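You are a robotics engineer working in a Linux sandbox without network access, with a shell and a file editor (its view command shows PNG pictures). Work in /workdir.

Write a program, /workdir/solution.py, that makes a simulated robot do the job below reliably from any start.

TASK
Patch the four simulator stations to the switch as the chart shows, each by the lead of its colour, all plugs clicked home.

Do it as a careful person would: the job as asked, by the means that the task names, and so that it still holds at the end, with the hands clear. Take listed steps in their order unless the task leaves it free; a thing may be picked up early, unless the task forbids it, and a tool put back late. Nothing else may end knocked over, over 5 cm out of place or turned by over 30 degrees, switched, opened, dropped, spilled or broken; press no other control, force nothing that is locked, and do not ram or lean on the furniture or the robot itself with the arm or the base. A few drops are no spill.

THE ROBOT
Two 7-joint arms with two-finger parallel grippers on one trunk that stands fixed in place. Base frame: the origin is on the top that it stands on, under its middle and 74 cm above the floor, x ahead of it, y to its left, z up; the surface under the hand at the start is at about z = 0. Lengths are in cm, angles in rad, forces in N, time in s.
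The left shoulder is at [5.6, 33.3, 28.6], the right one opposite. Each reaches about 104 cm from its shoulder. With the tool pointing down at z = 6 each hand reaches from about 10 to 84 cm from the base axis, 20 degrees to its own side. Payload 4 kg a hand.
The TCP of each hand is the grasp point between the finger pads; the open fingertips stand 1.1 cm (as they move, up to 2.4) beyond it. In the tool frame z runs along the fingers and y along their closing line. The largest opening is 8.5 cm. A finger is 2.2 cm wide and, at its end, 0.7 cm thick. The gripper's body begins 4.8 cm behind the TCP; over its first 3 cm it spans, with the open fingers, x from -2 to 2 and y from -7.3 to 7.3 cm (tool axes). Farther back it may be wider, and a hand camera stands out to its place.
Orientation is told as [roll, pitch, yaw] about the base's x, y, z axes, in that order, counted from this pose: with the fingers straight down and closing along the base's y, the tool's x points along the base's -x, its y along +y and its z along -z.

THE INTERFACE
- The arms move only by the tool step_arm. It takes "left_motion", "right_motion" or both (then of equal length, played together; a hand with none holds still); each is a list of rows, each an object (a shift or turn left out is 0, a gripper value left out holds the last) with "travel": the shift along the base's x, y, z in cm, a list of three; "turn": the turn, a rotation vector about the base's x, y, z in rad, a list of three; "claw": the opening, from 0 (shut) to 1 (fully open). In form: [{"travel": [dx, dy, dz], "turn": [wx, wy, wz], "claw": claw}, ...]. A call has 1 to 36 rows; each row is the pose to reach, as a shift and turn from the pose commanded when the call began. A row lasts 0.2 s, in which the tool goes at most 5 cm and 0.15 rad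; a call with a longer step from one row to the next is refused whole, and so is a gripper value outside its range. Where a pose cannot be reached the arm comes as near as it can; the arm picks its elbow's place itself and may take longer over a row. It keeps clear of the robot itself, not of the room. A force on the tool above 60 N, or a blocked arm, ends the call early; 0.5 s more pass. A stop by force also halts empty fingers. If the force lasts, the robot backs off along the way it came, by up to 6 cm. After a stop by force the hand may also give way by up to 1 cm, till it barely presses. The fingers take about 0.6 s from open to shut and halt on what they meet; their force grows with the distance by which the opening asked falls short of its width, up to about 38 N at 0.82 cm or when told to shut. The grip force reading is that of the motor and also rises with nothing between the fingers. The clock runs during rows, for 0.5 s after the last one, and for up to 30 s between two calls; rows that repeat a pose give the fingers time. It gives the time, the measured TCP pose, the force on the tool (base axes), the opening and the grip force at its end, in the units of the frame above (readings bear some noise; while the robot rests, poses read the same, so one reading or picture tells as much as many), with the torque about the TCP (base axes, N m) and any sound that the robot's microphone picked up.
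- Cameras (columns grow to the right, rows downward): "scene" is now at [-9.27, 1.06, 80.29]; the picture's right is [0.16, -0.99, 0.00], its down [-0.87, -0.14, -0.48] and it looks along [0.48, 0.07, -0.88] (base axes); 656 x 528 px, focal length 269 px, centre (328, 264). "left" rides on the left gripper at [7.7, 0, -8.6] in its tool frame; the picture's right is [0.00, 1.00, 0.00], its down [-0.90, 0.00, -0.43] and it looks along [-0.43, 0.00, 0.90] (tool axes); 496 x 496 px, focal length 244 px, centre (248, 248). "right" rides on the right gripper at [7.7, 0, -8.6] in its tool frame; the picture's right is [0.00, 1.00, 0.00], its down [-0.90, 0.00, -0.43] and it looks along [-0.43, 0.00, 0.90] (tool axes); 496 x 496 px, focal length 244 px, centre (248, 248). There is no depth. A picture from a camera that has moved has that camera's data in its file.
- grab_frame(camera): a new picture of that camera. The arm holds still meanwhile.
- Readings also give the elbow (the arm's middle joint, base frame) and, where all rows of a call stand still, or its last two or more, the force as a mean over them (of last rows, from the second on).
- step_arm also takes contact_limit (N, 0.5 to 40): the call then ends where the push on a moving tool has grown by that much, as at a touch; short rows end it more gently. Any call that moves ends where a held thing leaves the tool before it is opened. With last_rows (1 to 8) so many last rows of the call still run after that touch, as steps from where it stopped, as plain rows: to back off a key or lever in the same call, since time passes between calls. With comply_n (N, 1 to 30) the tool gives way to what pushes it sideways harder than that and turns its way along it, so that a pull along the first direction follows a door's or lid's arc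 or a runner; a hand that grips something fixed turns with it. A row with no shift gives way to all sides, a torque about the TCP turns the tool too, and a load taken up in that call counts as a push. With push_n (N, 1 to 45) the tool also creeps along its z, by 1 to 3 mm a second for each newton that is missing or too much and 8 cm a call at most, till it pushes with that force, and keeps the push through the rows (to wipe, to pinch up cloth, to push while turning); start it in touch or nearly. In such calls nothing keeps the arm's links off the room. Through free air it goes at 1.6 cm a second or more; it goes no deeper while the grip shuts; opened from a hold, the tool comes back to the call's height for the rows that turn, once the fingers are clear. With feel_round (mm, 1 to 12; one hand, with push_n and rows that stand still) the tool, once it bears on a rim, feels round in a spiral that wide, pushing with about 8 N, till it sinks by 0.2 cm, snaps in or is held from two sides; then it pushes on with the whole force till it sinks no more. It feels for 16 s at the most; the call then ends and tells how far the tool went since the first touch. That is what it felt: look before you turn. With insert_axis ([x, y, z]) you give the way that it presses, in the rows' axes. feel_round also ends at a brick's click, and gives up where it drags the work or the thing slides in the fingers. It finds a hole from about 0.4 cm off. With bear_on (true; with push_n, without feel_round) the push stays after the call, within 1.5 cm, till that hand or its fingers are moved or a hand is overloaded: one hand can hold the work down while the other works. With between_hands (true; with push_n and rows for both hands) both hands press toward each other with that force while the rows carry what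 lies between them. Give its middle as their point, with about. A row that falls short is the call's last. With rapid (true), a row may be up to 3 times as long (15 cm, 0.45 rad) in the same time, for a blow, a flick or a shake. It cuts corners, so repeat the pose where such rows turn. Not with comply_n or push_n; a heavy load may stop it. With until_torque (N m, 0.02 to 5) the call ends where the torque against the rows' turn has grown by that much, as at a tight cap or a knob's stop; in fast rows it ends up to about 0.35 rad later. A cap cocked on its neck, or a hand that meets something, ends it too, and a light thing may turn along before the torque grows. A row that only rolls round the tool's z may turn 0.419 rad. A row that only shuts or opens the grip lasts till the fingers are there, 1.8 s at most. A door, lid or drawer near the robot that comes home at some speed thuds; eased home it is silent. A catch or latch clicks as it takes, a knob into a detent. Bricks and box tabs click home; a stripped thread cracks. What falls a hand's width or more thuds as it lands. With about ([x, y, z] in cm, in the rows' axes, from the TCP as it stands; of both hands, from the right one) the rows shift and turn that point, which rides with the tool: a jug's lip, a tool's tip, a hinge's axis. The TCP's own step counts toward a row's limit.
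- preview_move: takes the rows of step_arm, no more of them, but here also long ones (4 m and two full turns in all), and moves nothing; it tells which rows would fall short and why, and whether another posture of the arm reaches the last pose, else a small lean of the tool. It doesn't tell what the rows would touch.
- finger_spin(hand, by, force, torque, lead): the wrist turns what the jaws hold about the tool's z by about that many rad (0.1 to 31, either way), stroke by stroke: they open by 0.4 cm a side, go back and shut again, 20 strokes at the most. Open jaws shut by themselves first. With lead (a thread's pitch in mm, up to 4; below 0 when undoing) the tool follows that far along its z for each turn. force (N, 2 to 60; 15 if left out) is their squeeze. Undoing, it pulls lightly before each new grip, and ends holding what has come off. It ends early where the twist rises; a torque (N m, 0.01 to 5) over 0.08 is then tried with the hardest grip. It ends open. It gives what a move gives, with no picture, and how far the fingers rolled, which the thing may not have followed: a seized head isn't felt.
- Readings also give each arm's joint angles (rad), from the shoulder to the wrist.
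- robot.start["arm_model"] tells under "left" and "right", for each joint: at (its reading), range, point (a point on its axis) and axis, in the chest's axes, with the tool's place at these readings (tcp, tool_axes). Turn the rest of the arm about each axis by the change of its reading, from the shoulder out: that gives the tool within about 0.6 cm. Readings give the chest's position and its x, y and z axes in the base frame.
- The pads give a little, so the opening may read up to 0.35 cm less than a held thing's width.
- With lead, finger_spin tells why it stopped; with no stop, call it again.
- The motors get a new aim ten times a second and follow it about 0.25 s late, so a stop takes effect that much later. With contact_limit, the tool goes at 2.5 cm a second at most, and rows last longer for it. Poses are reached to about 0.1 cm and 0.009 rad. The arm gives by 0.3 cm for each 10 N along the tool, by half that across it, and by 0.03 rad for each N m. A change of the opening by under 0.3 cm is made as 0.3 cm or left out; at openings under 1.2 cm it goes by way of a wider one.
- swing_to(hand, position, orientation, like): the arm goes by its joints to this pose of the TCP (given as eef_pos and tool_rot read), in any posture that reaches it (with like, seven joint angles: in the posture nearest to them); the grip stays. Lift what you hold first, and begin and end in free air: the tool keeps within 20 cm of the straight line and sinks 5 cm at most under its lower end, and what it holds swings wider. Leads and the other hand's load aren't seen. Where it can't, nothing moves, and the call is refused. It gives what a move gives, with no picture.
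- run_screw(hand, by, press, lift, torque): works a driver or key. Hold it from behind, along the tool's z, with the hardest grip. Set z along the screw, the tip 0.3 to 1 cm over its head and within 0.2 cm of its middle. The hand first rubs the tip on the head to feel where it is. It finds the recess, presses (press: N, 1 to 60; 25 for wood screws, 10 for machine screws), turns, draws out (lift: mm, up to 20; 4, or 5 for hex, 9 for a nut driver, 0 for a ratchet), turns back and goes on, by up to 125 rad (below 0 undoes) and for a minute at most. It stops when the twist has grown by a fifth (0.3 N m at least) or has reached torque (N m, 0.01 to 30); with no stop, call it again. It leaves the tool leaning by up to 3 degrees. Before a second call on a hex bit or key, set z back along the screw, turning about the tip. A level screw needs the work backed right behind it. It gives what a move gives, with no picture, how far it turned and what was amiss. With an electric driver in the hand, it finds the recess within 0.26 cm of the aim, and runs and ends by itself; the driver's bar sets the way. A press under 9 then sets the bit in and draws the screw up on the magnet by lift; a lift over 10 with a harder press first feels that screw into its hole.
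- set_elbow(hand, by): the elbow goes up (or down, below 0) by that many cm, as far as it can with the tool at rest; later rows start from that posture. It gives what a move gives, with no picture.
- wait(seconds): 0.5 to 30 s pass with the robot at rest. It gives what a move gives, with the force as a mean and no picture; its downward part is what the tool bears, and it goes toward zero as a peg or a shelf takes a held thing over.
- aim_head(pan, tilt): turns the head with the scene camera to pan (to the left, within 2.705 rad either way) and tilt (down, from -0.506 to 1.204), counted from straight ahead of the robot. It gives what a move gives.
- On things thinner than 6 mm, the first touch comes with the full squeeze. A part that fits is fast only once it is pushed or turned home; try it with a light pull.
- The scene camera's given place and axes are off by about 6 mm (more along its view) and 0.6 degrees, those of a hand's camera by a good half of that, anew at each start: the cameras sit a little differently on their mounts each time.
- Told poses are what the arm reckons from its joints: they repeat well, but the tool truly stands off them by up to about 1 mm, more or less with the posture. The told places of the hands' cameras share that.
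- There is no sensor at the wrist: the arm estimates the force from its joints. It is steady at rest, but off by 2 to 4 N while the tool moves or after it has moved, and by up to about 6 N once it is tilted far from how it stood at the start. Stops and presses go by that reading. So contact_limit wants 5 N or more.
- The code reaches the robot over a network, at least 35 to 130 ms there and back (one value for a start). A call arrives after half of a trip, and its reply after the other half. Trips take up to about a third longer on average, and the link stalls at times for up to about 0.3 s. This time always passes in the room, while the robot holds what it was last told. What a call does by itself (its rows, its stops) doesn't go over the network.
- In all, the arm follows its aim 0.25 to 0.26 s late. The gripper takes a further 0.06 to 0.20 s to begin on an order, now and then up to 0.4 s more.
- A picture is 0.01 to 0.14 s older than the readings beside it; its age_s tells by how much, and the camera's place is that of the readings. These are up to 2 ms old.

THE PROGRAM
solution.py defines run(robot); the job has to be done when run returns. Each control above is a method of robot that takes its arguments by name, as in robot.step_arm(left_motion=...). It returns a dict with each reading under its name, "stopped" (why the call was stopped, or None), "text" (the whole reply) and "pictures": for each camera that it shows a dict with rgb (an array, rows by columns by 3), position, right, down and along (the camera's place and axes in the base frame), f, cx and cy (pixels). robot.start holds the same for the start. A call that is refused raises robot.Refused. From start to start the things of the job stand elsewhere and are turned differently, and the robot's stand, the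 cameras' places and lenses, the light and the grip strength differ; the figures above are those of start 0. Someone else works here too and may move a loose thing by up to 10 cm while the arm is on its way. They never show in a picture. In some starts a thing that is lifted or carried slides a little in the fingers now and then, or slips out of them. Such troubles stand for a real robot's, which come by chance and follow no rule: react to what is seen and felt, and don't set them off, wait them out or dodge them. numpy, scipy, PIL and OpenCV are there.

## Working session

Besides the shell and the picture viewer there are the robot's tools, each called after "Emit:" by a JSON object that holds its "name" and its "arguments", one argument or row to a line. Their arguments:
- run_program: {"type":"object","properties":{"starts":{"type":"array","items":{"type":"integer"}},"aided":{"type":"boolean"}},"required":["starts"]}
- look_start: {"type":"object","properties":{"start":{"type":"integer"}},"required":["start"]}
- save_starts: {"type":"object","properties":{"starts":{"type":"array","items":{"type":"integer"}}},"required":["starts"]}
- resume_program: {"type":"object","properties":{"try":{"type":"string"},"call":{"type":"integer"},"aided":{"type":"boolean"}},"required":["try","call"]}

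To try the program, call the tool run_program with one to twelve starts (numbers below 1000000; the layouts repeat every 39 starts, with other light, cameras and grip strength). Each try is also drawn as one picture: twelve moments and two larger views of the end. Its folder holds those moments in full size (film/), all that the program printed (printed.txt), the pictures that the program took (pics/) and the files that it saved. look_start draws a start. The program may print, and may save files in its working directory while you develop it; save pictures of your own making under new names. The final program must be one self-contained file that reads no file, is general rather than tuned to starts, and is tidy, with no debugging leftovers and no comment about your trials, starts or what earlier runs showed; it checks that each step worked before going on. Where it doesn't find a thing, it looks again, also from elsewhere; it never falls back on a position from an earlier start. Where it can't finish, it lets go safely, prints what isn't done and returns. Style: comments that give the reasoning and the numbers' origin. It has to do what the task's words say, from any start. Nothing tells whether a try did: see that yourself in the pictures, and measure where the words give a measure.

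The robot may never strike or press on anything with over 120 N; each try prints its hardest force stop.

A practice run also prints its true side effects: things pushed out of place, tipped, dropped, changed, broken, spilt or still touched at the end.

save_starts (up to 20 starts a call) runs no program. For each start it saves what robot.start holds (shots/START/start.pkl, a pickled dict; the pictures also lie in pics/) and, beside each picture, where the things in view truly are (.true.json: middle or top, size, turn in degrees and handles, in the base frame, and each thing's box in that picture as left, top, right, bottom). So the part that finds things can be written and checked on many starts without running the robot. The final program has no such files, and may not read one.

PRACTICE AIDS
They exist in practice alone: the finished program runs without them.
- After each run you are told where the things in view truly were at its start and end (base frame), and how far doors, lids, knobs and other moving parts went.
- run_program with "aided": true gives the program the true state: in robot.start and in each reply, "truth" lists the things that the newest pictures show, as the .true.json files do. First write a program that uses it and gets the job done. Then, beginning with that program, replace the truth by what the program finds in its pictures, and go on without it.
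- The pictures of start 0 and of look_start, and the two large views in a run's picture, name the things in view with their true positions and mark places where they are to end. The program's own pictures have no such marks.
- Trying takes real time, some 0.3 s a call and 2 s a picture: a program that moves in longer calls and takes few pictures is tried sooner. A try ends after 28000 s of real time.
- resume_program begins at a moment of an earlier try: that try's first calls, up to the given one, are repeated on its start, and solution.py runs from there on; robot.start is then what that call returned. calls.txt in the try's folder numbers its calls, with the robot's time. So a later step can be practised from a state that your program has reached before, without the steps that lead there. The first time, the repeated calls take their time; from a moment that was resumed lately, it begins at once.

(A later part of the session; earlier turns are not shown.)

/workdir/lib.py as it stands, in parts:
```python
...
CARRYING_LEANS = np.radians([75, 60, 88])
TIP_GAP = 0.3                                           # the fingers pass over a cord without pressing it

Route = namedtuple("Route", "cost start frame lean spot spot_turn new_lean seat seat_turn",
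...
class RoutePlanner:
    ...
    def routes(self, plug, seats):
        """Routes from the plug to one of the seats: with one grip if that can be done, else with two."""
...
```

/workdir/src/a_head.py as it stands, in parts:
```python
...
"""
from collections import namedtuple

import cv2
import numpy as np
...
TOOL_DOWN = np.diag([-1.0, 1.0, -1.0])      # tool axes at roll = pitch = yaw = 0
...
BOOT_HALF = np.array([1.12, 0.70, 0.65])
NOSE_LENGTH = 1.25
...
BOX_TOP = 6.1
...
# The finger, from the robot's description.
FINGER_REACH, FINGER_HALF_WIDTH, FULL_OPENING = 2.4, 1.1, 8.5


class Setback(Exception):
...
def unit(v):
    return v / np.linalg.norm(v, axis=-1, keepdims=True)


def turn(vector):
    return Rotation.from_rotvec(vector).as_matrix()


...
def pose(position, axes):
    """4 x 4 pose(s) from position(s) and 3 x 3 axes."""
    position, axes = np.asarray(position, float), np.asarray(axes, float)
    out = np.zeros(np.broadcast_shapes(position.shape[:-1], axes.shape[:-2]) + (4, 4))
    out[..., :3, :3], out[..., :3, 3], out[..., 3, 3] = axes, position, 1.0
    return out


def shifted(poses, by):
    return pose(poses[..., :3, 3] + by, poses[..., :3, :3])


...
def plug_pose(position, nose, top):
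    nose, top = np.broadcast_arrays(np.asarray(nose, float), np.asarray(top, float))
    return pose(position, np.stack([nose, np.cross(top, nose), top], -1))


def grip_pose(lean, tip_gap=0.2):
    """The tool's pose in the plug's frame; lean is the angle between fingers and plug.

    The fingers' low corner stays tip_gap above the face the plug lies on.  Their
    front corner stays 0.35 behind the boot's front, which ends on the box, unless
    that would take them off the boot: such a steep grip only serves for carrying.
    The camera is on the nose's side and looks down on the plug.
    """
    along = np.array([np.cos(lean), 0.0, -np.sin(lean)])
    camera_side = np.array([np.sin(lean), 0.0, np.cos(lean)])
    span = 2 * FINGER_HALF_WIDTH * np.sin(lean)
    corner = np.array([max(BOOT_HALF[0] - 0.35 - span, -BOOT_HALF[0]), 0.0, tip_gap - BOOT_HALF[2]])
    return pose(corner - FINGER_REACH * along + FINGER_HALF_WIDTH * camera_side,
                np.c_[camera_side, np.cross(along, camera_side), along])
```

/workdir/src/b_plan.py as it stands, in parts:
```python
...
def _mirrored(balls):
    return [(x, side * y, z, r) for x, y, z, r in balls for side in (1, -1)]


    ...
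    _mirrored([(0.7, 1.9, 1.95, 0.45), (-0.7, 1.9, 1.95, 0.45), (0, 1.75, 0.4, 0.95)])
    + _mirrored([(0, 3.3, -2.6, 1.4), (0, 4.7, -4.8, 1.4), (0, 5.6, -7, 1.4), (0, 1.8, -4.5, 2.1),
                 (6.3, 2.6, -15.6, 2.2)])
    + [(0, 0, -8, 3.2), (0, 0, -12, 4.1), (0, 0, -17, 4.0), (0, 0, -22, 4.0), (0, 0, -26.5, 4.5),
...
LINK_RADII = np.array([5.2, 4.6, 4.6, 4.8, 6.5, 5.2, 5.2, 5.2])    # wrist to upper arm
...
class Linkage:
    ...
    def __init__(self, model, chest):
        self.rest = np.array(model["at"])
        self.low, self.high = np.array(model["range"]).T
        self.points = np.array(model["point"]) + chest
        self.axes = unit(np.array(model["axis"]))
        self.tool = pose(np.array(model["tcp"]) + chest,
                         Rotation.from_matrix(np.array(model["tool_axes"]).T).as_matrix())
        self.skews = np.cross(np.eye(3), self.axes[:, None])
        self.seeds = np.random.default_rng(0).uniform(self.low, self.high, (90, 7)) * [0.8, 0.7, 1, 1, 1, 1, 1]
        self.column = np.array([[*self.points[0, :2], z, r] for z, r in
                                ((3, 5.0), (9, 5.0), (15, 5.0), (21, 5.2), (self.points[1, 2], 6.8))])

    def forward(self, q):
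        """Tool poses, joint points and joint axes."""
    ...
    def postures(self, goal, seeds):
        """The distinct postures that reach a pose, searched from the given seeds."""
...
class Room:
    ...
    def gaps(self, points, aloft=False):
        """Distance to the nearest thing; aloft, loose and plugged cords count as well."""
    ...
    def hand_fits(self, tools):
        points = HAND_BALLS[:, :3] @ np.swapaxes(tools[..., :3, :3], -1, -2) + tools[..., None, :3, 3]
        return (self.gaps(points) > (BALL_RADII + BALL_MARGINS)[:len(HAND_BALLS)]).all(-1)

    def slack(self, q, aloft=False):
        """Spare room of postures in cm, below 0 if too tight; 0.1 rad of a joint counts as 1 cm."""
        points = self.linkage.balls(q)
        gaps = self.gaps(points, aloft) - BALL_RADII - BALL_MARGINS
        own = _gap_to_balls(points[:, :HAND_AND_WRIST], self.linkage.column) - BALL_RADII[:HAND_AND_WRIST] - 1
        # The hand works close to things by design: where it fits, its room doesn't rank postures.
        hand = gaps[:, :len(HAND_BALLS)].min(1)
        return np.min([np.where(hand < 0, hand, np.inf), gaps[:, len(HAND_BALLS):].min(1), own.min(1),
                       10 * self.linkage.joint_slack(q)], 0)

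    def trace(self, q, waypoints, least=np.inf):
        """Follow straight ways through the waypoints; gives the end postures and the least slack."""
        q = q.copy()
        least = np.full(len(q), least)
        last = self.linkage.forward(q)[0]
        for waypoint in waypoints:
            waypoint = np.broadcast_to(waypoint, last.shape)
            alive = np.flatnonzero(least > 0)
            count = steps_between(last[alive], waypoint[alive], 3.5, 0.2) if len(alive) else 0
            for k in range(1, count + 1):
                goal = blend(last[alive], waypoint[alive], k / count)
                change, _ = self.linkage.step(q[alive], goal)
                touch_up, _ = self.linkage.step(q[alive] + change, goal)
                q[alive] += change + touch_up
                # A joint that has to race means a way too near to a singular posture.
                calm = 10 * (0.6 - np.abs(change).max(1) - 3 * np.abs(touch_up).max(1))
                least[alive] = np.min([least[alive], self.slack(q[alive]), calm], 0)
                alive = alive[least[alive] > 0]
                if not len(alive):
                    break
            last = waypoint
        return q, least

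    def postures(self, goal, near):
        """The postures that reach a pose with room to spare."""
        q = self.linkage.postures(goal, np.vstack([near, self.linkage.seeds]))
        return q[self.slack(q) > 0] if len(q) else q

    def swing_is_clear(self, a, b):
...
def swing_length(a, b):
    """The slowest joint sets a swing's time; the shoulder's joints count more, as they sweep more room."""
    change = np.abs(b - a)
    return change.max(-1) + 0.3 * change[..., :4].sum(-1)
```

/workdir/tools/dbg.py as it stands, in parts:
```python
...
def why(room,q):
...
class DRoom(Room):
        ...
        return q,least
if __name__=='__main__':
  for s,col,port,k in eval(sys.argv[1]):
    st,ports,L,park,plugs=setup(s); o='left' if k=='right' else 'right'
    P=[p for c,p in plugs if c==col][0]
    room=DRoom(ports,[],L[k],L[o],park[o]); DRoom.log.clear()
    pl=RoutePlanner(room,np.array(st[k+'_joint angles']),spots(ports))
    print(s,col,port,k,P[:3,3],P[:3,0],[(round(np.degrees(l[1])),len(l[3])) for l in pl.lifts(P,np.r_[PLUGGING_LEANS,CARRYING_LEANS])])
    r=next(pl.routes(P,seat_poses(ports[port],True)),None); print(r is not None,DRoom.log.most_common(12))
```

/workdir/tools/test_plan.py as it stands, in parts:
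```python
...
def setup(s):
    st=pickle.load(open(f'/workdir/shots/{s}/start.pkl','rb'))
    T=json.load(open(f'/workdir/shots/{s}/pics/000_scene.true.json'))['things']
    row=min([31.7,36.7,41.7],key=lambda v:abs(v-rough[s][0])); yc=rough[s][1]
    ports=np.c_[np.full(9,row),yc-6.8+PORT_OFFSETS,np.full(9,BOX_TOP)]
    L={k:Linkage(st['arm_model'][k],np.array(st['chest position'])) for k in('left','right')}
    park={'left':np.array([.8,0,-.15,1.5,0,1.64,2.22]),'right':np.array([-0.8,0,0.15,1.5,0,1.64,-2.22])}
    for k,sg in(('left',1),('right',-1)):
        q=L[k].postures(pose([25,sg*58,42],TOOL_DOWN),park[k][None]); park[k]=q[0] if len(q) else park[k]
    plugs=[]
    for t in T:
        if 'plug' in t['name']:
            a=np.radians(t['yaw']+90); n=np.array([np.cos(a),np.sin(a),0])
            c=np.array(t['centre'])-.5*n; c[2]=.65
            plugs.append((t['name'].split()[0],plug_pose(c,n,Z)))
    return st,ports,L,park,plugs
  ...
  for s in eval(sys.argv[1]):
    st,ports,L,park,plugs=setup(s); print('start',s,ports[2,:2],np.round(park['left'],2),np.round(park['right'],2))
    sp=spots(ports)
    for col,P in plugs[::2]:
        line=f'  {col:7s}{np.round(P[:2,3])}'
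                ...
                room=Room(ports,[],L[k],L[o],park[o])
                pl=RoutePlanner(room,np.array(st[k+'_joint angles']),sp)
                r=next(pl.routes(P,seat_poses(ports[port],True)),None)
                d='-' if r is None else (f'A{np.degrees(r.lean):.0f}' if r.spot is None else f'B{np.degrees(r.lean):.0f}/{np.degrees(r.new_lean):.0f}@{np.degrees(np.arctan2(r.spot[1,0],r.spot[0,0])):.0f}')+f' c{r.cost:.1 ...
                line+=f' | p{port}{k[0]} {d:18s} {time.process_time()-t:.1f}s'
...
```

```bash
cd /workdir && cat > src/c_route.py <<'E'

# ---------------------------------------------------------------- routes of a plug

SEATED_HEIGHT = BOX_TOP + BOOT_HALF[0] + 0.1            # of the boot's middle
CARRY_HEIGHT = SEATED_HEIGHT + NOSE_LENGTH + 0.35       # the nose just clears the boxes
PLUGGING_LEANS = np.radians([30, 25, 38, 46])           # flatter, the hand's back meets the bench
CARRYING_LEANS = np.radians([80, 62, 100, 48, 118])
TIP_GAP = 0.3                                           # the fingers pass over a cord without pressing it

# A route: the posture over the plug, the plug's frame and the lean of the first grip;
# then, each if needed, a Layover on the bench and the Docking in a port.
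Route = namedtuple("Route", "cost posture frame lean layover docking")
Layover = namedtuple("Layover", "spot swivel lean")
Docking = namedtuple("Docking", "seat swivel run_in")


def _heading_and_tilt(tools):
    axes = tools[..., :3, :3] @ TOOL_DOWN
    quaternion = Rotation.from_matrix(axes).as_quat()
    heading = 2 * np.arctan2(quaternion[..., 2:3], quaternion[..., 3:])
    return heading, Rotation.from_matrix(turn(-heading * Z) @ axes).as_rotvec()


def swivel_between(a, b, near=0.0):
    """The hand's turn about the vertical from a to b; of the possible ones, that nearest to the one given."""
    change = (_heading_and_tilt(b)[0] - _heading_and_tilt(a)[0])[..., 0]
    return near + (change - near + np.pi) % (2 * np.pi) - np.pi


def carry(a, b, swivel):
    """Tool poses from a to b on a straight line, with heading and tilt changing evenly."""
    (heading, tilt), (_, end_tilt) = _heading_and_tilt(a), _heading_and_tilt(b)
    swivel = swivel_between(a, b, swivel)[..., None]
    return [pose(a[..., :3, 3] + share * (b[..., :3, 3] - a[..., :3, 3]),
                 turn((heading + share * swivel) * Z) @ turn(tilt + share * (end_tilt - tilt)) @ TOOL_DOWN)
            for share in (0.2, 0.4, 0.6, 0.8, 1.0)]


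def grip_frames(plug):
    """The plug's frame for each of its four faces that the hand could come from."""
    frames = []
    for quarter in range(4):
        axes = plug[:3, :3] @ turn(quarter * np.pi / 2 * X)
        roll = np.arctan2(axes[2, 1], axes[2, 2])
        if abs(axes[2, 0]) > 0.9:                       # standing: any face will do
            frames.append(pose(plug[:3, 3], axes))
        elif abs(roll) < 0.9:
            # Closing fingers turn a rolled plug flat, so the hand follows its roll only a little.
            frames.append(pose(plug[:3, 3], axes @ turn((np.clip(roll, -0.2, 0.2) - roll) * X)))
    return frames


def grasp_pose(frame, lean):
    """Tool pose for a plug's frame, raised if a corner of the open fingers would meet the bench."""
    tool = frame @ grip_pose(lean)
    corners = np.array([(x, y, FINGER_REACH) for x in (-FINGER_HALF_WIDTH, FINGER_HALF_WIDTH) for y in (-1.8, 1.8)])
    lowest = (corners @ tool[2, :3]).min() + tool[2, 3]
    return shifted(tool, max(0.0, TIP_GAP - 0.05 - lowest) * Z)


def raised(tools, plugs):
    """The same poses with the plug at carrying height."""
    return shifted(tools, np.maximum(CARRY_HEIGHT - plugs[..., 2:3, 3], 4.0) * Z)


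def rolling_way(spots, lean, new_lean):
    """The fingers roll on their low corner from one lean to the other."""
    return [spots @ grip_pose(a) for a in np.linspace(lean, new_lean, 5)[1:]]


def seat_poses(port, across_wide_side):
    """Poses of the gripped plug's frame in a port; the port's wide side lies along the row."""
    tops = [-X] if across_wide_side else [-Y, Y]
    return [plug_pose([*port[:2], SEATED_HEIGHT], -Z, top) for top in tops]


def docking_way(seated_tool, run_in):
    """In front of the port, over it, in it, and drawn back.

    The plug comes in level from the front, under the arches of other leads;
    its nose sweeps away a cord that lies on the port.
    """
    over = shifted(seated_tool, (CARRY_HEIGHT - SEATED_HEIGHT) * Z)
    return shifted(over, -run_in * X), over, seated_tool, shifted(seated_tool, -5 * seated_tool[:3, 2])


class Chains:
    """Many trial motions at once: each has a posture, the pose it stands at, its slack, cost and choices."""

    def __init__(self, **columns):
        self.__dict__.update(columns)

    def __len__(self):
        return len(self.q)

    def where(self, index, **more):
        return Chains(**{**{name: column[index] for name, column in vars(self).items()}, **more})

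    def both_ways_round(self, goals, name):
        """Each chain with the short turn toward its goal, and with the long one where that may be of use."""
        goals = np.broadcast_to(goals, self.tool.shape)
        short = swivel_between(self.tool, goals)
        wide = np.flatnonzero(np.abs(short) > 1.4)
        index = np.r_[np.arange(len(self)), wide]
        swivel = np.r_[short, short[wide] - np.copysign(2 * np.pi, short[wide])]
        return self.where(index, goal=goals[index], cost=self.cost[index] + 0.8 * np.abs(swivel), **{name: swivel})

    def follow(self, room, waypoints):
        """The chains that get through the waypoints."""
        q, slack = room.trace(self.q, waypoints, self.slack)
        alive = slack > 0
        return self.where(alive, q=q[alive], slack=slack[alive],
                          tool=np.broadcast_to(waypoints[-1], self.tool.shape)[alive])

    def best(self):
        cost = self.cost - 1.5 * np.minimum(self.slack, 2.0)
        return self.where(np.argmin(cost), cost=cost.min())


class RoutePlanner:
    """Finds a grip and postures in which one arm can take a plug all the way to a port."""

    def __init__(self, room, joints, spots, spot_costs):
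        self.room, self.joints, self.spots, self.spot_costs = room, joints, spots, spot_costs

    def may_reach(self, tools):
        """A quick test: the wrist, 31 cm behind the TCP, between elbow folded and elbow stretched."""
        wrist = tools[..., :3, 3] - 31 * tools[..., :3, 2]
        far = np.linalg.norm(wrist - self.room.linkage.points[1], axis=-1)
        return (far > 25) & (far < 72) & self.room.hand_fits(tools) & self.room.wrist_fits(wrist)

    def lifts(self, plug, leans):
        """For each grip that fits: its frame, its lean and the chains that have lifted the plug."""
        for rank, lean in enumerate(leans):
            for frame in grip_frames(plug):
                grasp = grasp_pose(frame, lean)
                above = raised(grasp, frame)
                q = self.room.postures(above, self.joints) if grasp[2, 2] < -0.35 and self.may_reach(grasp) else []
                if len(q):
                    chains = Chains(q=q, first=q, tool=np.tile(above, (len(q), 1, 1)), slack=self.room.slack(q),
                                    cost=0.6 * swing_length(self.joints, q) + 0.5 * rank)
                    chains = chains.follow(self.room, [grasp, above])
                    if len(chains):
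                        yield frame, lean, chains

    def dock(self, chains, lean, seats):
        """The best of the chains that can go on to a seat, and its Docking; or None."""
        for run_in in (4.0, 1.0):
            for seat in seats:
                front, *rest = docking_way(seat @ grip_pose(lean), run_in)
                if self.may_reach(np.array([front, *rest])).all():
                    going = chains.both_ways_round(front, "swivel")
                    going = going.follow(self.room, carry(going.tool, front, going.swivel) + rest)
                    if len(going):
                        best = going.best()
                        return best, Docking(seat, best.swivel, run_in)
        return None

    def near_spots(self, frame, leans):
        """Spots that suit the leans, with their costs, in batches from near to far."""
        swivel = np.arccos(np.clip(self.spots[:, :2, 0] @ unit(frame[:2, 0] + 1e-6), -1, 1))
        costs = self.spot_costs + 0.15 * np.linalg.norm(self.spots[:, :3, 3] - frame[:3, 3], axis=1) + 1.5 * swivel
        fit = np.flatnonzero(np.all([self.may_reach(self.spots @ grip_pose(a)) for a in leans], 0))
        fit = fit[np.argsort(costs[fit])]
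        for batch in (fit[:12], fit[12:60:2], fit[60::max(1, len(fit) // 30)]):
            if len(batch):
                yield self.spots[batch], costs[batch]

    def lay_down(self, chains, lean, spots, costs):
        """The chains that can lay the plug on one of the spots."""
        chain, spot = np.divmod(np.arange(len(chains) * len(spots)), len(spots))
        chains = chains.where(chain, spot=spots[spot], cost=chains.cost[chain] + costs[spot])
        chains = chains.both_ways_round(chains.spot @ grip_pose(lean), "spot_swivel")
        way = carry(chains.tool, raised(chains.goal, chains.spot), chains.spot_swivel)
        return chains.follow(self.room, way + [chains.goal])

    def second_grip(self, chains, frame, lean, seats):
        """The best of the chains that reach a seat after a new grip, its Layover and Docking; or None."""
        for new_lean in PLUGGING_LEANS[:3]:
            if not any(self.may_reach(seat @ grip_pose(new_lean)) for seat in seats):
                continue
            for spots, costs in self.near_spots(frame, (lean, new_lean)):
                lying = self.lay_down(chains, lean, spots, costs)
                if len(lying):
                    way = rolling_way(lying.spot, lean, new_lean)
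                    lying = lying.follow(self.room, way + [raised(way[-1], lying.spot)])
                found = len(lying) and self.dock(lying, new_lean, seats)
                if found:
                    return found[0], Layover(found[0].spot, found[0].spot_swivel, new_lean), found[1]
        return None

    def with_one_grip(self, plug, seats):
        for frame, lean, chains in self.lifts(plug, PLUGGING_LEANS):
            found = self.dock(chains, lean, seats)
            if found:
                return Route(found[0].cost, found[0].first, frame, lean, None, found[1])
        return None

    def with_two_grips(self, plug, seats):
        for frame, lean, chains in islice(self.lifts(plug, CARRYING_LEANS), 2):
            found = self.second_grip(chains, frame, lean, seats)
            if found:
                return Route(found[0].cost, found[0].first, frame, lean, *found[1:])
        return None
E
python - <<'E'
s=open('src/a_head.py').read()
s=s.replace("from collections import namedtuple\n","from collections import namedtuple\nfrom itertools import islice\n")
a=s.index("def grip_pose")
s=s[:a]+'''def grip_pose(lean):
    """The tool's pose in the plug's frame; lean is the angle between fingers and plug.

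    The fingers' low corner stays TIP_GAP above the face the plug lies on.  Their
    front corner stays 0.35 behind the boot's front, which ends on the box, unless
    that would take them off the boot: such a steep grip only serves for carrying.
    The camera is on the nose's side and looks down on the plug.
    """
    along = np.array([np.cos(lean), 0.0, -np.sin(lean)])
    camera_side = np.array([np.sin(lean), 0.0, np.cos(lean)])
    half_span = FINGER_HALF_WIDTH * np.sin(lean)
    tip = np.array([max(BOOT_HALF[0] - 0.35 - half_span, 0.0), 0.0,
                    TIP_GAP - BOOT_HALF[2] + FINGER_HALF_WIDTH * abs(np.cos(lean))])
    return pose(tip - FINGER_REACH * along, np.c_[camera_side, np.cross(along, camera_side), along])
'''
s=s.replace("FINGER_REACH, FINGER_HALF_WIDTH, FULL_OPENING = 2.4, 1.1, 8.5\n","FINGER_REACH, FINGER_HALF_WIDTH, FULL_OPENING = 2.4, 1.1, 8.5\nTIP_GAP = 0.3                               # the fingers pass over a cord without pressing it\n")
open('src/a_head.py','w').write(s)
s=open('src/c_route.py').read()
s=s.replace("TIP_GAP = 0.3                                           # the fingers pass over a cord without pressing it\n","")
open('src/c_route.py','w').write(s)
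s=open('src/b_plan.py').read()
s=s.replace("    def slack(self, q, aloft","""    def wrist_fits(self, points):
        return self.gaps(points) > LINK_RADII[0] + 1

    def slack(self, q, aloft""")
s=s.replace("least = np.full(len(q), least)","least = least + np.zeros(len(q))")
s=s.replace("""        return q[self.slack(q) > 0] if len(q) else q
""","""        q = q[q[:, 1] > -0.3]           # the mirrored shoulder adds nothing but long swings
        return q[self.slack(q) > 0] if len(q) else q
""")
s=s.replace("np.random.default_rng(0).uniform(self.low, self.high, (90, 7)) * [0.8, 0.7, 1, 1, 1, 1, 1]","np.random.default_rng(0).uniform([-2.2, 0.1, -2, 0.6, -3, -2, -3], [2.2, 1.5, 2, 2.4, 3, 2, 3], (70, 7))")
open('src/b_plan.py','w').write(s)
s=open('tools/test_plan.py').read()
s=s.replace("""    park={'left':np.array([.8,0,-.15,1.5,0,1.64,2.22]),'right':np.array([-0.8,0,0.15,1.5,0,1.64,-2.22])}
    for k,sg in(('left',1),('right',-1)):
        q=L[k].postures(pose([25,sg*58,42],TOOL_DOWN),park[k][None]); park[k]=q[0] if len(q) else park[k]
""","""    park={'left':np.array([1,.35,0,1.45,0,1.35,2.2]),'right':np.array([-1,.35,0,1.45,0,1.35,2.2])}
""")
s=s.replace("np.array(st[k+'_joint angles']),sp)","np.array(st[k+'_joint angles']),*sp)")
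s=s.replace("r=next(pl.routes(P,seat_poses(ports[port],True)),None)","se=seat_poses(ports[port],True); r=pl.with_one_grip(P,se) or pl.with_two_grips(P,se)")
s=s.replace("r.spot is None","r.layover is None").replace("r.new_lean","r.layover.lean").replace("r.spot[","r.layover.spot[").replace("plugs[::2]","plugs")
s=s.replace(",np.round(park['left'],2),np.round(park['right'],2))",")")
open('tools/test_plan.py','w').write(s)
E
cat src/[a-z]_*.py > lib.py; export OMP_NUM_THREADS=1; (python tools/test_plan.py '[0,2,13]' > /tmp/a.txt 2>&1 &) ; python tools/test_plan.py '[17,31,28]'; sleep 5; cat /tmp/a.txt
```

```text
start 17 [31.7  22.75]
  red    [21. 14.] | p2l -                  0.1s | p2r -                  0.1s | p5l B100/25@-135 c7.7  1.2s | p5r -                  0.8s
  red    [25. 14.] | p2l -                  0.0s | p2r -                  0.0s | p5l -                  0.0s | p5r -                  0.0s
  yellow [20.  1.] | p0l -                  0.2s | p0r -                  0.0s | p6l A38 c3.9           0.1s | p6r -                  0.2s
  yellow [24.  0.] | p0l -                  0.1s | p0r -                  0.0s | p6l A38 c4.1           0.1s | p6r -                  0.0s
  green  [13. 27.] | p4l -                  0.1s | p4r -                  0.3s | p7l -                  0.1s | p7r -                  0.1s
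  green  [17. 25.] | p4l -                  0.1s | p4r -                  0.5s | p7l A25 c4.9           0.1s | p7r -                  0.2s
  purple [12.  5.] | p1l -                  0.1s | p1r -                  0.1s | p8l A38 c4.6           0.1s | p8r -                  0.5s
  purple [16.  4.] | p1l -                  0.1s | p1r -                  0.1s | p8l A38 c3.6           0.1s | p8r -                  0.3s
start 31 [41.7 51. ]
  red    [31. 45.] | p2l A30 c5.0           0.1s | p2r -                  0.0s | p5l -                  0.2s | p5r -                  0.0s
  red    [35. 46.] | p2l -                  0.0s | p2r -                  0.0s | p5l -                  0.0s | p5r -                  0.0s
  yellow [31. 29.] | p0l A30 c1.1           0.1s | p0r -                  0.1s | p6l -                  0.2s | p6r -                  1.1s
  yellow [35. 29.] | p0l -                  0.0s | p0r -                  0.0s | p6l -                  0.0s | p6r -                  0.0s
  green  [22. 48.] | p4l -                  0.2s | p4r -                  0.0s | p7l -                  0.2s | p7r -                  0.5s
  purple [20. 33.] | p1l A30 c3.6           0.0s | p1r -                  0.2s | p8l -                  0.1s | p8r -                  1.3s
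  purple [25. 32.] | p1l A30 c3.9           0.1s | p1r -                  0.2s | p8l -                  0.6s | p8r -                  1.2s
start 28 [31.7 23.5]
  red    [20. 14.] | p2l -                  0.1s | p2r -                  0.1s | p5l B100/25@-135 c7.3  0.8s | p5r -                  0.9s
  red    [24. 13.] | p2l -                  0.1s | p2r -                  0.1s | p5l B100/25@-135 c7.2  1.3s | p5r -                  0.5s
  yellow [19.  4.] | p0l -                  0.1s | p0r -                  0.0s | p6l A30 c3.7           0.0s | p6r -                  0.8s
  yellow [23.  4.] | p0l -                  0.1s | p0r -                  0.1s | p6l A46 c5.5           0.1s | p6r -                  0.6s
  green  [11. 18.] | p4l -                  0.0s | p4r -                  0.5s | p7l -                  0.0s | p7r -                  0.2s
  green  [15. 15.] | p4l -                  0.1s | p4r -                  1.0s | p7l B118/30@-135 c6.9  0.1s | p7r -                  0.4s
  purple [11. -1.] | p1l -                  0.0s | p1r -                  0.0s | p8l B62/30@90 c4.9     0.1s | p8r -                  0.0s
  purple [15. -2.] | p1l -                  0.1s | p1r -                  0.1s | p8l B80/30@90 c3.8     0.2s | p8r -                  0.4s
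start 0 [41.7 17. ]
  red    [30. 14.] | p2l A25 c2.4           0.1s | p2r -                  1.5s | p5l A30 c1.5           0.1s | p5r -                  0.5s
  red    [34. 13.] | p2l B100/25@-112 c4.9  1.2s | p2r -                  0.0s | p5l B100/30@-112 c4.4  0.2s | p5r -                  0.0s
  yellow [30. -3.] | p0l -                  0.1s | p0r -                  1.3s | p6l A46 c4.9           0.1s | p6r -                  0.1s
  yellow [34. -3.] | p0l -                  0.0s | p0r -                  0.0s | p6l -                  0.0s | p6r -                  0.0s
  green  [21. 13.] | p4l B100/30@-112 c5.7  0.4s | p4r -                  0.7s | p7l B100/30@-135 c5.0  0.4s | p7r -                  0.1s
  green  [26. 13.] | p4l B100/30@-112 c4.9  0.2s | p4r -                  0.6s | p7l B100/30@-112 c4.9  0.1s | p7r -                  0.1s
  purple [27.  2.] | p1l -                  1.4s | p1r -                  0.5s | p8l A30 c8.0           0.1s | p8r -                  0.3s
  purple [31.  3.] | p1l -                  1.4s | p1r -                  0.6s | p8l A38 c6.9           0.1s | p8r -                  0.3s
start 2 [36.7  17.25]
  red    [26. 12.] | p2l -                  0.1s | p2r -                  1.5s | p5l B100/30@-135 c5.1  0.4s | p5r -                  0.6s
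  red    [29. 16.] | p2l -                  0.1s | p2r -                  1.2s | p5l B100/30@-112 c5.7  0.5s | p5r -                  0.4s
  yellow [25.  3.] | p0l -                  0.1s | p0r -                  0.5s | p6l A38 c3.6           0.1s | p6r -                  0.0s
  yellow [28.  0.] | p0l -                  0.1s | p0r -                  0.0s | p6l A38 c3.7           0.1s | p6r -                  0.0s
  green  [14. 14.] | p4l B100/30@-158 c8.2  0.3s | p4r -                  0.7s | p7l B100/30@-158 c8.2  0.3s | p7r -                  0.1s
  green  [19. 11.] | p4l B100/30@-135 c4.8  0.5s | p4r -                  1.0s | p7l B100/30@-135 c4.2  0.4s | p7r -                  0.1s
  purple [15. -4.] | p1l -                  0.1s | p1r -                  0.5s | p8l B80/30@135 c1.7    0.4s | p8r -                  0.2s
  purple [19. -4.] | p1l -                  0.1s | p1r -                  0.5s | p8l A46 c3.9           0.1s | p8r -                  0.2s
start 13 [31.7  22.25]
  red    [22. 13.] | p2l -                  0.1s | p2r -                  0.1s | p5l B100/30@-112 c8.8  0.5s | p5r -                  0.8s
  red    [26. 14.] | p2l -                  0.0s | p2r -                  0.0s | p5l -                  0.0s | p5r -                  0.0s
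```

```bash
cd /workdir && python - <<'E'
s=open('tools/dbg.py').read()
a=s.index("if __name__")
s=s[:a]+'''if __name__=='__main__':
  for s,col,i,port,k in eval(sys.argv[1]):
    st,ports,L,park,plugs=setup(s); o='left' if k=='right' else 'right'
    P=[p for c,p in plugs if c==col][i]
    room=DRoom(ports,[],L[k],L[o],park[o]); DRoom.log.clear()
    pl=RoutePlanner(room,np.array(st[k+'_joint angles']),*spots(ports))
    print(s,col,port,k,P[:3,3],P[:3,0],[(round(np.degrees(l[1])),len(l[2])) for l in pl.lifts(P,np.r_[PLUGGING_LEANS,CARRYING_LEANS])],DRoom.log.most_common(5))
    for a in np.r_[PLUGGING_LEANS,CARRYING_LEANS]:
        g=grasp_pose(P,a); w=g[:3,3]-31*g[:3,2]
        q=L[k].postures(g,L[k].seeds)
        print('    ',round(np.degrees(a)),room.hand_fits(g),room.wrist_fits(w),np.linalg.norm(w-L[k].points[1]).round(1),collections.Counter(why(room,x) for x in q).most_common(4))
    DRoom.log.clear()
    se=seat_poses(ports[port],True); r=pl.with_one_grip(P,se) or pl.with_two_grips(P,se); print(r is not None,DRoom.log.most_common(12))
'''
open('tools/dbg.py','w').write(s)
E
python tools/dbg.py "[(0,'yellow',0,0,'right'),(17,'red',1,5,'right'),(2,'red',0,2,'right')]"
```

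```text
0 yellow 0 right [30.23 -2.8   0.65] [-0.07  1.    0.  ] [(25, 3), (46, 6), (48, 8), (118, 3)] [((-2, 2, 'joint3'), 7), ((-2, 2, 'clutter24'), 5), ((-2, 2, 'clutter27'), 4), ((-2, 2, 'joint6'), 2), ((-2, 2, 'calm'), 1)]
     30 True True 28.2 [('calm', 17), ('other28', 1)]
     25 True True 29.2 [('calm', 15), ('clutter24', 5), ('other28', 1)]
     38 True True 27.1 [('calm', 12), ('clutter27', 1), ('other27', 1)]
     46 True True 26.9 [('calm', 8), ('clutter27', 2), ('other27', 1)]
     80 False False 35.2 [('other20', 18), ('other24', 2), ('other25', 2)]
     62 True True 29.3 [('calm', 12), ('other26', 3), ('other27', 3), ('other25', 3)]
     100 False False 43.7 [('other23', 8), ('other25', 6), ('other24', 2)]
     48 True True 27.0 [('calm', 11), ('clutter27', 2), ('other27', 1)]
     118 True True 51.7 [('other26', 6), ('calm', 4), ('mast28', 3), ('other25', 2)]
False [((-6, 6, 'other15'), 652), ((-6, 6, 'joint3'), 451), ((-6, 6, 'other14'), 281), ((-6, 6, 'mast27'), 156), ((-6, 6, 'other25'), 124), ((-4, 6, 'other14'), 79), ((-6, 6, 'calm'), 78), ((-8, 8, 'other14'), 75), ((-8, 8, 'other15'), 55), ((-5, 6, 'other14'), 51), ((-7, 8, 'other15'), 50), ((-1, 6, 'mast27'), 41)]
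17 red 5 right [24.7  13.5   0.65] [-0. -1.  0.] [] []
     30 False True 78.4 []
     25 False True 80.0 []
     38 False True 75.6 []
     46 False True 72.4 []
     80 False True 55.9 [('other27', 6), ('box7', 6), ('mast27', 3), ('mast28', 3)]
     62 False True 65.1 [('box9', 6), ('other27', 4), ('mast28', 3), ('other28', 1)]
     100 False True 45.2 [('other25', 15), ('mast28', 4), ('box7', 2), ('other26', 1)]
     48 False True 71.6 []
     118 False False 36.1 [('other24', 16), ('other25', 6), ('chart27', 2), ('mast28', 2)]
False []
2 red 2 right [26.16 12.4   0.65] [ 0.09 -1.    0.  ] [(80, 4), (62, 4)] []
     30 True True 77.1 []
     25 True True 78.7 []
     38 True True 74.4 []
     46 True True 71.3 [('other28', 2), ('calm', 2)]
     80 True True 55.3 [('other26', 5), ('calm', 4), ('mast27', 4), ('mast28', 3)]
     62 True True 64.2 [('mast28', 6), ('other27', 6), ('calm', 4)]
     100 True False 45.2 [('other25', 11), ('mast28', 4), ('other24', 3), ('mast27', 2)]
     48 True True 70.4 [('calm', 5), ('other28', 4)]
     118 False False 36.9 [('other23', 13), ('other24', 11), ('other25', 3)]
False [((-6, 6, 'other24'), 303), ((-6, 6, 'joint4'), 172), ((-6, 6, 'joint6'), 139), ((-5, 6, 'joint6'), 104), ((-3, 6, 'other24'), 82), ((-5, 5, 'mast27'), 77), ((-2, 5, 'joint5'), 60), ((-4, 6, 'mast27'), 59), ((-3, 6, 'mast27'), 58), ((-2, 6, 'other24'), 47), ((-5, 6, 'joint4'), 44), ((-6, 6, 'mast27'), 44)]
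```

```bash
cd /workdir && python - <<'E'
import sys; sys.path.insert(0,'tools')
from dbg import *
st,ports,L,park,plugs=setup(0)
for k in L:
    for q in (park[k],np.array(st[k+'_joint angles']),np.array([0,0.35,0,1.45,0,1.35,2.2])):
        T,P,A=L[k].forward(q[None]); print(k,q,T[0,:3,3],P[0,3],P[0,5],T[0,:3,0],T[0,:3,2])
    print(st['arm_model'][k]['at'],st['arm_model'][k]['axis'])
E
```

```text
left [1.   0.35 0.   1.45 0.   1.35 2.2 ] [30.1  -4.74 30.01] [14.26 21.16 68.11] [30.25 -4.95 60.96] [-1.    0.06  0.  ] [-0.    0.01 -1.  ]
left [-0.91  0.54 -1.43  1.67  0.54  1.41  2.55] [43.63 32.47 29.45] [18.09 50.29 65.02] [43.6  32.49 60.4 ] [-1. -0. -0.] [ 0. -0. -1.]
left [0.   0.35 0.   1.45 0.   1.35 2.2 ] [50.79 32.88 30.01] [20.43 33.55 68.11] [51.05 32.9  60.96] [-0.59 -0.81  0.  ] [-0.01 -0.   -1.  ]
[-0.90879, 0.53913, -1.42908, 1.66941, 0.54035, 1.41232, 2.55062] [[0.0, 0.0, -1.0], [-0.7888, 0.6147, 0.0], [0.3156, 0.4049, 0.8582], [0.4108, 0.7569, -0.5083], [0.8201, -0.5503, -0.1567], [0.5572, 0.8304, -0.0002], [0.0009, -0.0009, -1.0]]
right [-1.    0.35  0.    1.45  0.    1.35  2.2 ] [ 30.33 -70.59  30.01] [ 13.35 -45.42  68.11] [ 30.44 -70.83  60.96] [0.36 0.93 0.  ] [-0.    0.01 -1.  ]
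right [ 0.44  0.41 -0.26  1.16  0.1   1.58  2.46] [45.6  -6.21 36.5 ] [ 21.49 -26.4   67.15] [45.6  -6.22 67.45] [-1.  0. -0.] [ 0. -0. -1.]
right [0.   0.35 0.   1.45 0.   1.35 2.2 ] [ 50.79 -32.84  30.01] [ 20.44 -33.53  68.11] [ 51.05 -32.87  60.96] [-0.59  0.81  0.  ] [-0.01  0.   -1.  ]
[0.43668, 0.41469, -0.26162, 1.16082, 0.10455, 1.57848, 2.4651] [[0.0, 0.0, 1.0], [-0.4229, 0.9062, 0.0], [-0.3651, -0.1704, -0.9153], [-0.6231, 0.7752, 0.1042], [-0.7799, -0.6259, -0.0078], [-0.6259, 0.7799, -0.0001], [-0.0002, 0.0, 1.0]]
```

```bash
cd /workdir && python - <<'E'
s=open('tools/test_plan.py').read()
s=s.replace("'left':np.array([1,","'left':np.array([-1,")
open('tools/test_plan.py','w').write(s)
s=open('src/b_plan.py').read()
s=s.replace("""    + _mirrored([(0, 3.3, -2.6, 1.4), (0, 4.7, -4.8, 1.4), (0, 5.6, -7, 1.4), (0, 1.8, -4.5, 2.1),
                 (6.3, 2.6, -15.6, 2.2)])""","""    + _mirrored([(0, 3.5, -2.7, 0.9), (0, 4.5, -4.7, 0.9), (0, 5.3, -6.8, 1.2), (0, 1.8, -4.5, 2.1),
                 (6.3, 2.6, -15.6, 2.2)])""")
open('src/b_plan.py','w').write(s)
s=open('src/c_route.py').read()
a=s.index("def grip_frames"); b=s.index("def raised")
s=s[:a]+'''def grip_frames(plug):
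    """The plug's frame for each way that the hand could come at it, the best first."""
    frames = []
    for quarter in range(4):
        axes = plug[:3, :3] @ turn(quarter * np.pi / 2 * X)
        roll = np.arctan2(axes[2, 1], axes[2, 2])
        if abs(axes[2, 0]) > 0.9:                       # standing: any face will do
            frames.append((0.0, pose(plug[:3, 3], axes)))
            continue
        # Closing fingers turn the plug flat between them, so the hand need not match its roll:
        # it follows a little, or rolls to keep its knuckles off a box.
        for hand_roll in (np.clip(roll, -0.15, 0.15), -0.2, 0.2, -0.38, 0.38):
            if abs(hand_roll - roll) < 0.8:
                frames.append((abs(hand_roll) + 0.3 * abs(hand_roll - roll),
                               pose(plug[:3, 3], axes @ turn((hand_roll - roll) * X))))
    return [frame for _, frame in sorted(frames, key=lambda item: item[0])]


def grasp_pose(frame, lean):
    """Tool pose for a plug's frame, raised if a corner of the open fingers would meet the bench."""
    tool = frame @ grip_pose(lean)
    corners = np.array([(x, y, FINGER_REACH) for x in (-FINGER_HALF_WIDTH, FINGER_HALF_WIDTH) for y in (-1.8, 1.8)])
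    lowest = (corners @ tool[2, :3]).min() + tool[2, 3]
    return shifted(tool, max(0.0, 0.1 - lowest) * Z)


'''+s[b:]
a=s.index("    def lifts"); b=s.index("    def dock")
s=s[:a]+'''    def lifts(self, plug, leans):
        """For each lean that fits: the plug's frame, the lean and the chains that have lifted the plug."""
        frames = grip_frames(plug)
        for rank, lean in enumerate(leans):
            fitting = [(frame, grasp) for frame in frames for grasp in [grasp_pose(frame, lean)]
                       if grasp[2, 2] < -0.35 and self.may_reach(grasp)]
            for frame, grasp in fitting[:2]:
                above = raised(grasp, frame)
                q = self.room.postures(above, self.joints)
                chains = Chains(q=q, first=q, tool=np.tile(above, (len(q), 1, 1)), slack=np.full(len(q), np.inf),
                                cost=0.6 * swing_length(self.joints, q) + 0.5 * rank + 12 * abs(frame[2, 1]))
                chains = chains.follow(self.room, [grasp, above]) if len(q) else chains
                if len(chains):
                    yield frame, lean, chains
                    break

'''+s[b:]
open('src/c_route.py','w').write(s)
E
cat src/[a-z]_*.py > lib.py; export OMP_NUM_THREADS=1; python tools/test_plan.py '[0,2,13]' > /tmp/a.txt 2>&1 & python tools/test_plan.py '[17,31,28]'; wait; cat /tmp/a.txt
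```

```text
start 17 [31.7  22.75]
  red    [21. 14.] | p2l -                  0.1s | p2r B80/30@-90 c4.4    0.5s | p5l B80/25@-135 c11.7  1.1s | p5r B80/30@-90 c4.4    0.4s
  red    [25. 14.] | p2l -                  0.1s | p2r B80/30@-90 c5.3    0.4s | p5l B100/25@-135 c8.0  1.3s | p5r B80/30@-90 c5.3    0.4s
  yellow [20.  1.] | p0l -                  0.2s | p0r -                  1.4s | p6l A38 c3.9           0.2s | p6r B80/30@135 c3.5    0.2s
  yellow [24.  0.] | p0l -                  0.1s | p0r -                  1.3s | p6l A38 c4.1           0.1s | p6r B80/30@112 c5.5    0.2s
  green  [13. 27.] | p4l -                  0.2s | p4r B80/30@-158 c8.7   0.2s | p7l B48/30@-135 c10.3  0.3s | p7r B80/30@-158 c8.7   0.2s
  green  [17. 25.] | p4l -                  0.3s | p4r B80/30@-158 c6.5   0.2s | p7l A25 c4.9           0.1s | p7r B80/30@-158 c6.5   0.2s
  purple [12.  5.] | p1l -                  0.2s | p1r B80/30@135 c3.9    0.2s | p8l A30 c5.9           0.1s | p8r B80/30@135 c4.1    0.2s
  purple [16.  4.] | p1l -                  0.2s | p1r B80/30@135 c4.1    0.1s | p8l A30 c6.3           0.1s | p8r B80/30@135 c4.3    0.2s
start 31 [41.7 51. ]
  red    [31. 45.] | p2l A30 c5.0           0.1s | p2r -                  0.0s | p5l -                  0.2s | p5r -                  0.0s
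  red    [35. 46.] | p2l A30 c7.4           0.1s | p2r -                  0.0s | p5l -                  0.2s | p5r -                  0.0s
  yellow [31. 29.] | p0l A30 c1.1           0.1s | p0r -                  0.2s | p6l -                  0.2s | p6r A30 c-0.2          0.1s
  yellow [35. 29.] | p0l A30 c6.0           0.1s | p0r -                  0.2s | p6l -                  0.2s | p6r A30 c4.1           0.1s
  green  [22. 48.] | p4l -                  0.2s | p4r -                  0.0s | p7l -                  0.2s | p7r B118/30@0 c13.1    0.3s
  purple [20. 33.] | p1l A30 c3.6           0.1s | p1r -                  0.2s | p8l -                  1.3s | p8r A30 c-0.1          0.1s
  purple [25. 32.] | p1l A30 c3.9           0.1s | p1r -                  0.2s | p8l -                  1.6s | p8r A30 c-0.1          0.1s
start 28 [31.7 23.5]
  red    [20. 14.] | p2l -                  0.2s | p2r B80/30@-158 c3.7   0.2s | p5l B80/25@-135 c11.1  1.2s | p5r B80/30@-158 c3.7   0.1s
  red    [24. 13.] | p2l -                  0.1s | p2r B80/30@-135 c4.2   0.5s | p5l B100/25@-135 c7.1  1.4s | p5r B80/30@-135 c3.2   0.5s
  yellow [19.  4.] | p0l -                  0.2s | p0r -                  1.4s | p6l A30 c3.7           0.1s | p6r B80/30@135 c1.6    0.2s
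  yellow [23.  4.] | p0l -                  0.2s | p0r -                  1.1s | p6l A30 c5.9           0.1s | p6r B80/30@112 c3.4    0.2s
  green  [11. 18.] | p4l -                  0.2s | p4r B80/30@-158 c2.6   0.3s | p7l B100/30@-135 c11.0 0.3s | p7r B80/30@-158 c2.6   0.3s
  green  [15. 15.] | p4l -                  0.2s | p4r B80/30@-158 c2.2   0.3s | p7l A30 c5.7           0.1s | p7r B80/30@-158 c2.2   0.3s
  purple [11. -1.] | p1l -                  0.1s | p1r B80/25@135 c6.3    0.2s | p8l A46 c9.7           0.1s | p8r B80/30@135 c6.4    0.2s
  purple [15. -2.] | p1l -                  0.2s | p1r B80/25@135 c4.0    0.1s | p8l A46 c6.8           0.2s | p8r B80/30@135 c4.0    0.1s
start 0 [41.7 17. ]
  red    [30. 14.] | p2l A25 c2.4           0.1s | p2r B80/30@-67 c8.7    0.2s | p5l A30 c1.5           0.1s | p5r B80/30@-67 c8.3    0.2s
  red    [34. 13.] | p2l A25 c6.7           0.1s | p2r B80/30@-67 c6.6    0.2s | p5l A25 c6.4           0.1s | p5r B80/30@-67 c7.4    0.2s
  yellow [30. -3.] | p0l -                  0.2s | p0r A25 c3.4           0.1s | p6l A38 c11.1          0.1s | p6r A25 c3.4           0.1s
  yellow [34. -3.] | p0l -                  0.1s | p0r B80/30@112 c1.1    0.3s | p6l A38 c10.3          0.1s | p6r B80/30@112 c1.1    0.3s
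  green  [21. 13.] | p4l B80/30@-112 c8.5   0.2s | p4r B80/30@180 c3.1    0.5s | p7l B80/30@-112 c8.5   0.2s | p7r B80/30@180 c3.5    0.5s
  green  [26. 13.] | p4l B80/30@-112 c5.9   0.2s | p4r B80/30@-67 c5.8    0.5s | p7l B80/30@-112 c5.9   0.2s | p7r B80/30@-67 c5.8    0.4s
  purple [27.  2.] | p1l -                  1.5s | p1r A38 c4.2           0.1s | p8l A30 c8.0           0.1s | p8r B80/30@112 c2.6    0.4s
  purple [31.  3.] | p1l -                  1.5s | p1r A30 c1.1           0.1s | p8l A38 c6.9           0.2s | p8r A30 c2.4           0.1s
start 2 [36.7  17.25]
  red    [26. 12.] | p2l -                  0.2s | p2r B80/30@-90 c9.2    0.2s | p5l B80/30@-112 c7.0   0.4s | p5r B80/30@-90 c9.2    0.2s
  red    [29. 16.] | p2l -                  0.2s | p2r B80/30@-158 c4.1   0.4s | p5l B100/30@-135 c5.2  0.6s | p5r B80/30@-158 c4.1   0.4s
  yellow [25.  3.] | p0l -                  0.2s | p0r B80/30@112 c3.8    0.2s | p6l A30 c6.5           0.1s | p6r B80/30@112 c3.8    0.2s
  yellow [28.  0.] | p0l -                  0.2s | p0r B80/30@112 c4.9    0.2s | p6l A38 c3.7           0.2s | p6r B80/30@112 c4.9    0.2s
  green  [14. 14.] | p4l B100/30@-135 c8.0  0.3s | p4r B80/30@-158 c4.8   0.4s | p7l B100/30@-135 c8.0  0.3s | p7r B80/30@-158 c4.8   0.4s
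  green  [19. 11.] | p4l A30 c4.2           0.1s | p4r B80/30@-158 c2.4   0.2s | p7l A30 c3.8           0.1s | p7r B80/30@-158 c2.6   0.2s
  purple [15. -4.] | p1l -                  0.2s | p1r B80/30@135 c5.9    0.2s | p8l A46 c6.3           0.2s | p8r B80/25@135 c6.7    1.3s
  purple [19. -4.] | p1l -                  0.2s | p1r B80/30@112 c4.9    0.1s | p8l A46 c3.9           0.2s | p8r B80/25@-158 c8.7   1.1s
start 13 [31.7  22.25]
  red    [22. 13.] | p2l -                  0.1s | p2r B80/30@-135 c4.1   0.5s | p5l B80/30@-158 c8.7   0.2s | p5r B80/30@-135 c4.1   0.4s
  red    [26. 14.] | p2l -                  0.1s | p2r B80/30@-90 c6.8    0.6s | p5l B100/30@-135 c10.3 0.6s | p5r B80/30@-90 c6.8    0.6s
  yellow [19.  1.] | p0l -                  0.2s | p0r -                  1.7s | p6l A38 c3.7           0.2s | p6r B80/30@135 c2.8    0.2s
  yellow [23.  1.] | p0l -                  0.2s | p0r -                  1.4s | p6l A38 c6.0           0.1s | p6r B80/30@135 c2.5    0.2s
  green  [11. 17.] | p4l -                  0.2s | p4r B80/30@-158 c2.7   0.2s | p7l B100/30@-135 c10.7 0.3s | p7r B80/30@-158 c2.7   0.2s
  green  [14. 14.] | p4l -                  0.2s | p4r B80/30@-158 c2.4   0.2s | p7l B80/30@-158 c10.1  0.3s | p7r B80/30@-158 c2.4   0.2s
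  purple [9. 4.] | p1l -                  0.2s | p1r B80/30@135 c7.1    0.2s | p8l A30 c1.8           0.0s | p8r B80/30@135 c7.7    0.3s
  purple [12.  6.] | p1l -                  0.2s | p1r B80/30@135 c2.4    0.3s | p8l A30 c2.0           0.0s | p8r B80/30@135 c3.0    0.4s
```

```bash
cd /workdir && cat > tools/t3.py <<'E'
from dbg import *
for s,port,k in [(13,0,'right'),(31,4,'left'),(31,5,'right')]:
    st,ports,L,park,plugs=setup(s); o='left' if k=='right' else 'right'
    room=DRoom(ports,[],L[k],L[o],park[o])
    for a in PLUGGING_LEANS[:2]:
        for run_in in (1,):
          for g in docking_way(seat_poses(ports[port],True)[0]@grip_pose(a),run_in):
            w=g[:3,3]-31*g[:3,2]
            q=L[k].postures(g,L[k].seeds)
            print(s,port,round(np.degrees(a)),w,room.hand_fits(g),room.wrist_fits(w),np.linalg.norm(w-L[k].points[1]).round(1),collections.Counter(why(room,x) for x in q).most_common(4))
E
cd tools; python t3.py; python dbg.py "[(13,'yellow',0,0,'right'),(31,'green',0,4,'left')]"
```

```text
13 0 30 [13.4  29.05 37.63] True False 63.5 [('other23', 11), ('mast28', 10), ('mast27', 1)]
13 0 30 [14.4  29.05 37.63] True False 63.7 [('other23', 11), ('mast28', 11), ('mast27', 1)]
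13 0 30 [14.4  29.05 36.03] True False 63.5 [('other23', 11), ('mast28', 10), ('mast27', 2)]
13 0 30 [11.9  29.05 40.36] True False 63.8 [('other23', 11), ('mast28', 8), ('mast27', 3)]
13 0 25 [15.94 29.05 38.89] True False 64.1 [('calm', 10), ('mast28', 9), ('mast27', 3), ('other23', 3)]
13 0 25 [16.94 29.05 38.89] True True 64.2 [('calm', 12), ('mast28', 8), ('mast27', 2)]
13 0 25 [16.94 29.05 37.29] True True 64.0 [('calm', 12), ('mast28', 9), ('mast27', 1)]
13 0 25 [14.82 29.05 41.82] True False 64.4 [('other23', 11), ('mast28', 9), ('mast27', 2)]
31 4 30 [23.4  44.2  37.63] True True 22.3 []
31 4 30 [24.4  44.2  37.63] True True 23.1 []
31 4 30 [24.4  44.2  36.03] True True 22.5 []
31 4 30 [21.9  44.2  40.36] True True 22.4 []
31 4 25 [25.94 44.2  38.89] True True 24.8 []
31 4 25 [26.94 44.2  38.89] True True 25.6 []
31 4 25 [26.94 44.2  37.29] True True 25.0 []
31 4 25 [24.82 44.2  41.82] True True 25.3 []
31 5 30 [23.4  37.2  37.63] True True 73.1 [('calm', 23)]
31 5 30 [24.4  37.2  37.63] True True 73.3 [('calm', 28)]
31 5 30 [24.4  37.2  36.03] True True 73.2 [('calm', 28)]
31 5 30 [21.9  37.2  40.36] True True 73.2 [('calm', 27)]
31 5 25 [25.94 37.2  38.89] True True 73.9 []
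31 5 25 [26.94 37.2  38.89] True True 74.2 []
31 5 25 [26.94 37.2  37.29] True True 74.0 []
31 5 25 [24.82 37.2  41.82] True True 74.1 []
13 yellow 0 right [18.52  0.7   0.65] [-0.03  1.    0.  ] [(80, 14), (62, 20), (100, 11), (118, 7)] [((-2, 2, 'joint3'), 17), ((-2, 2, 'joint6'), 1), ((-2, 2, 'chart27'), 1)]
     30 True True 17.8 []
     25 True True 19.1 []
     38 True True 16.8 []
     46 True True 17.4 []
     80 True True 31.3 [('calm', 17), ('mast27', 5), ('mast28', 2), ('chart27', 1)]
     62 True True 22.5 []
     100 True True 42.0 [('calm', 14), ('mast27', 4), ('mast26', 2), ('mast28', 1)]
     48 True True 17.8 []
     118 True True 51.2 [('calm', 9), ('mast27', 4), ('mast28', 3)]
False [((-6, 6, 'joint3'), 446), ((-5, 5, 'calm'), 186), ((-3, 6, 'joint6'), 145), ((-6, 6, 'joint6'), 129), ((-2, 6, 'joint6'), 112), ((-4, 6, 'joint6'), 90), ((-2, 5, 'chart27'), 74), ((-4, 6, 'mast27'), 66), ((-4, 6, 'joint4'), 63), ((-3, 6, 'mast27'), 55), ((-5, 5, 'joint3'), 53), ((-2, 5, 'joint5'), 51)]
31 green 4 left [22.18 47.55  0.65] [ 0.44 -0.9   0.  ] [(30, 11), (25, 7), (38, 10), (46, 14), (80, 14), (62, 12), (100, 6), (48, 13), (118, 16)] [((-2, 2, 'joint6'), 8), ((-2, 2, 'joint3'), 8), ((-2, 2, 'table27'), 5), ((-2, 2, 'joint5'), 1), ((-2, 2, 'joint1'), 1)]
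     30 True True 41.3 [('calm', 15)]
     25 True True 43.1 [('calm', 12)]
     38 True True 38.5 [('calm', 21)]
     46 True True 35.5 [('calm', 23)]
     80 True True 24.0 []
     62 True True 29.6 [('calm', 24)]
     100 True True 21.2 []
     48 True True 34.8 [('calm', 26)]
     118 True True 23.1 []
False [((-2, 2, 'joint6'), 6), ((-2, 2, 'table27'), 5), ((-2, 2, 'joint5'), 1)]
```

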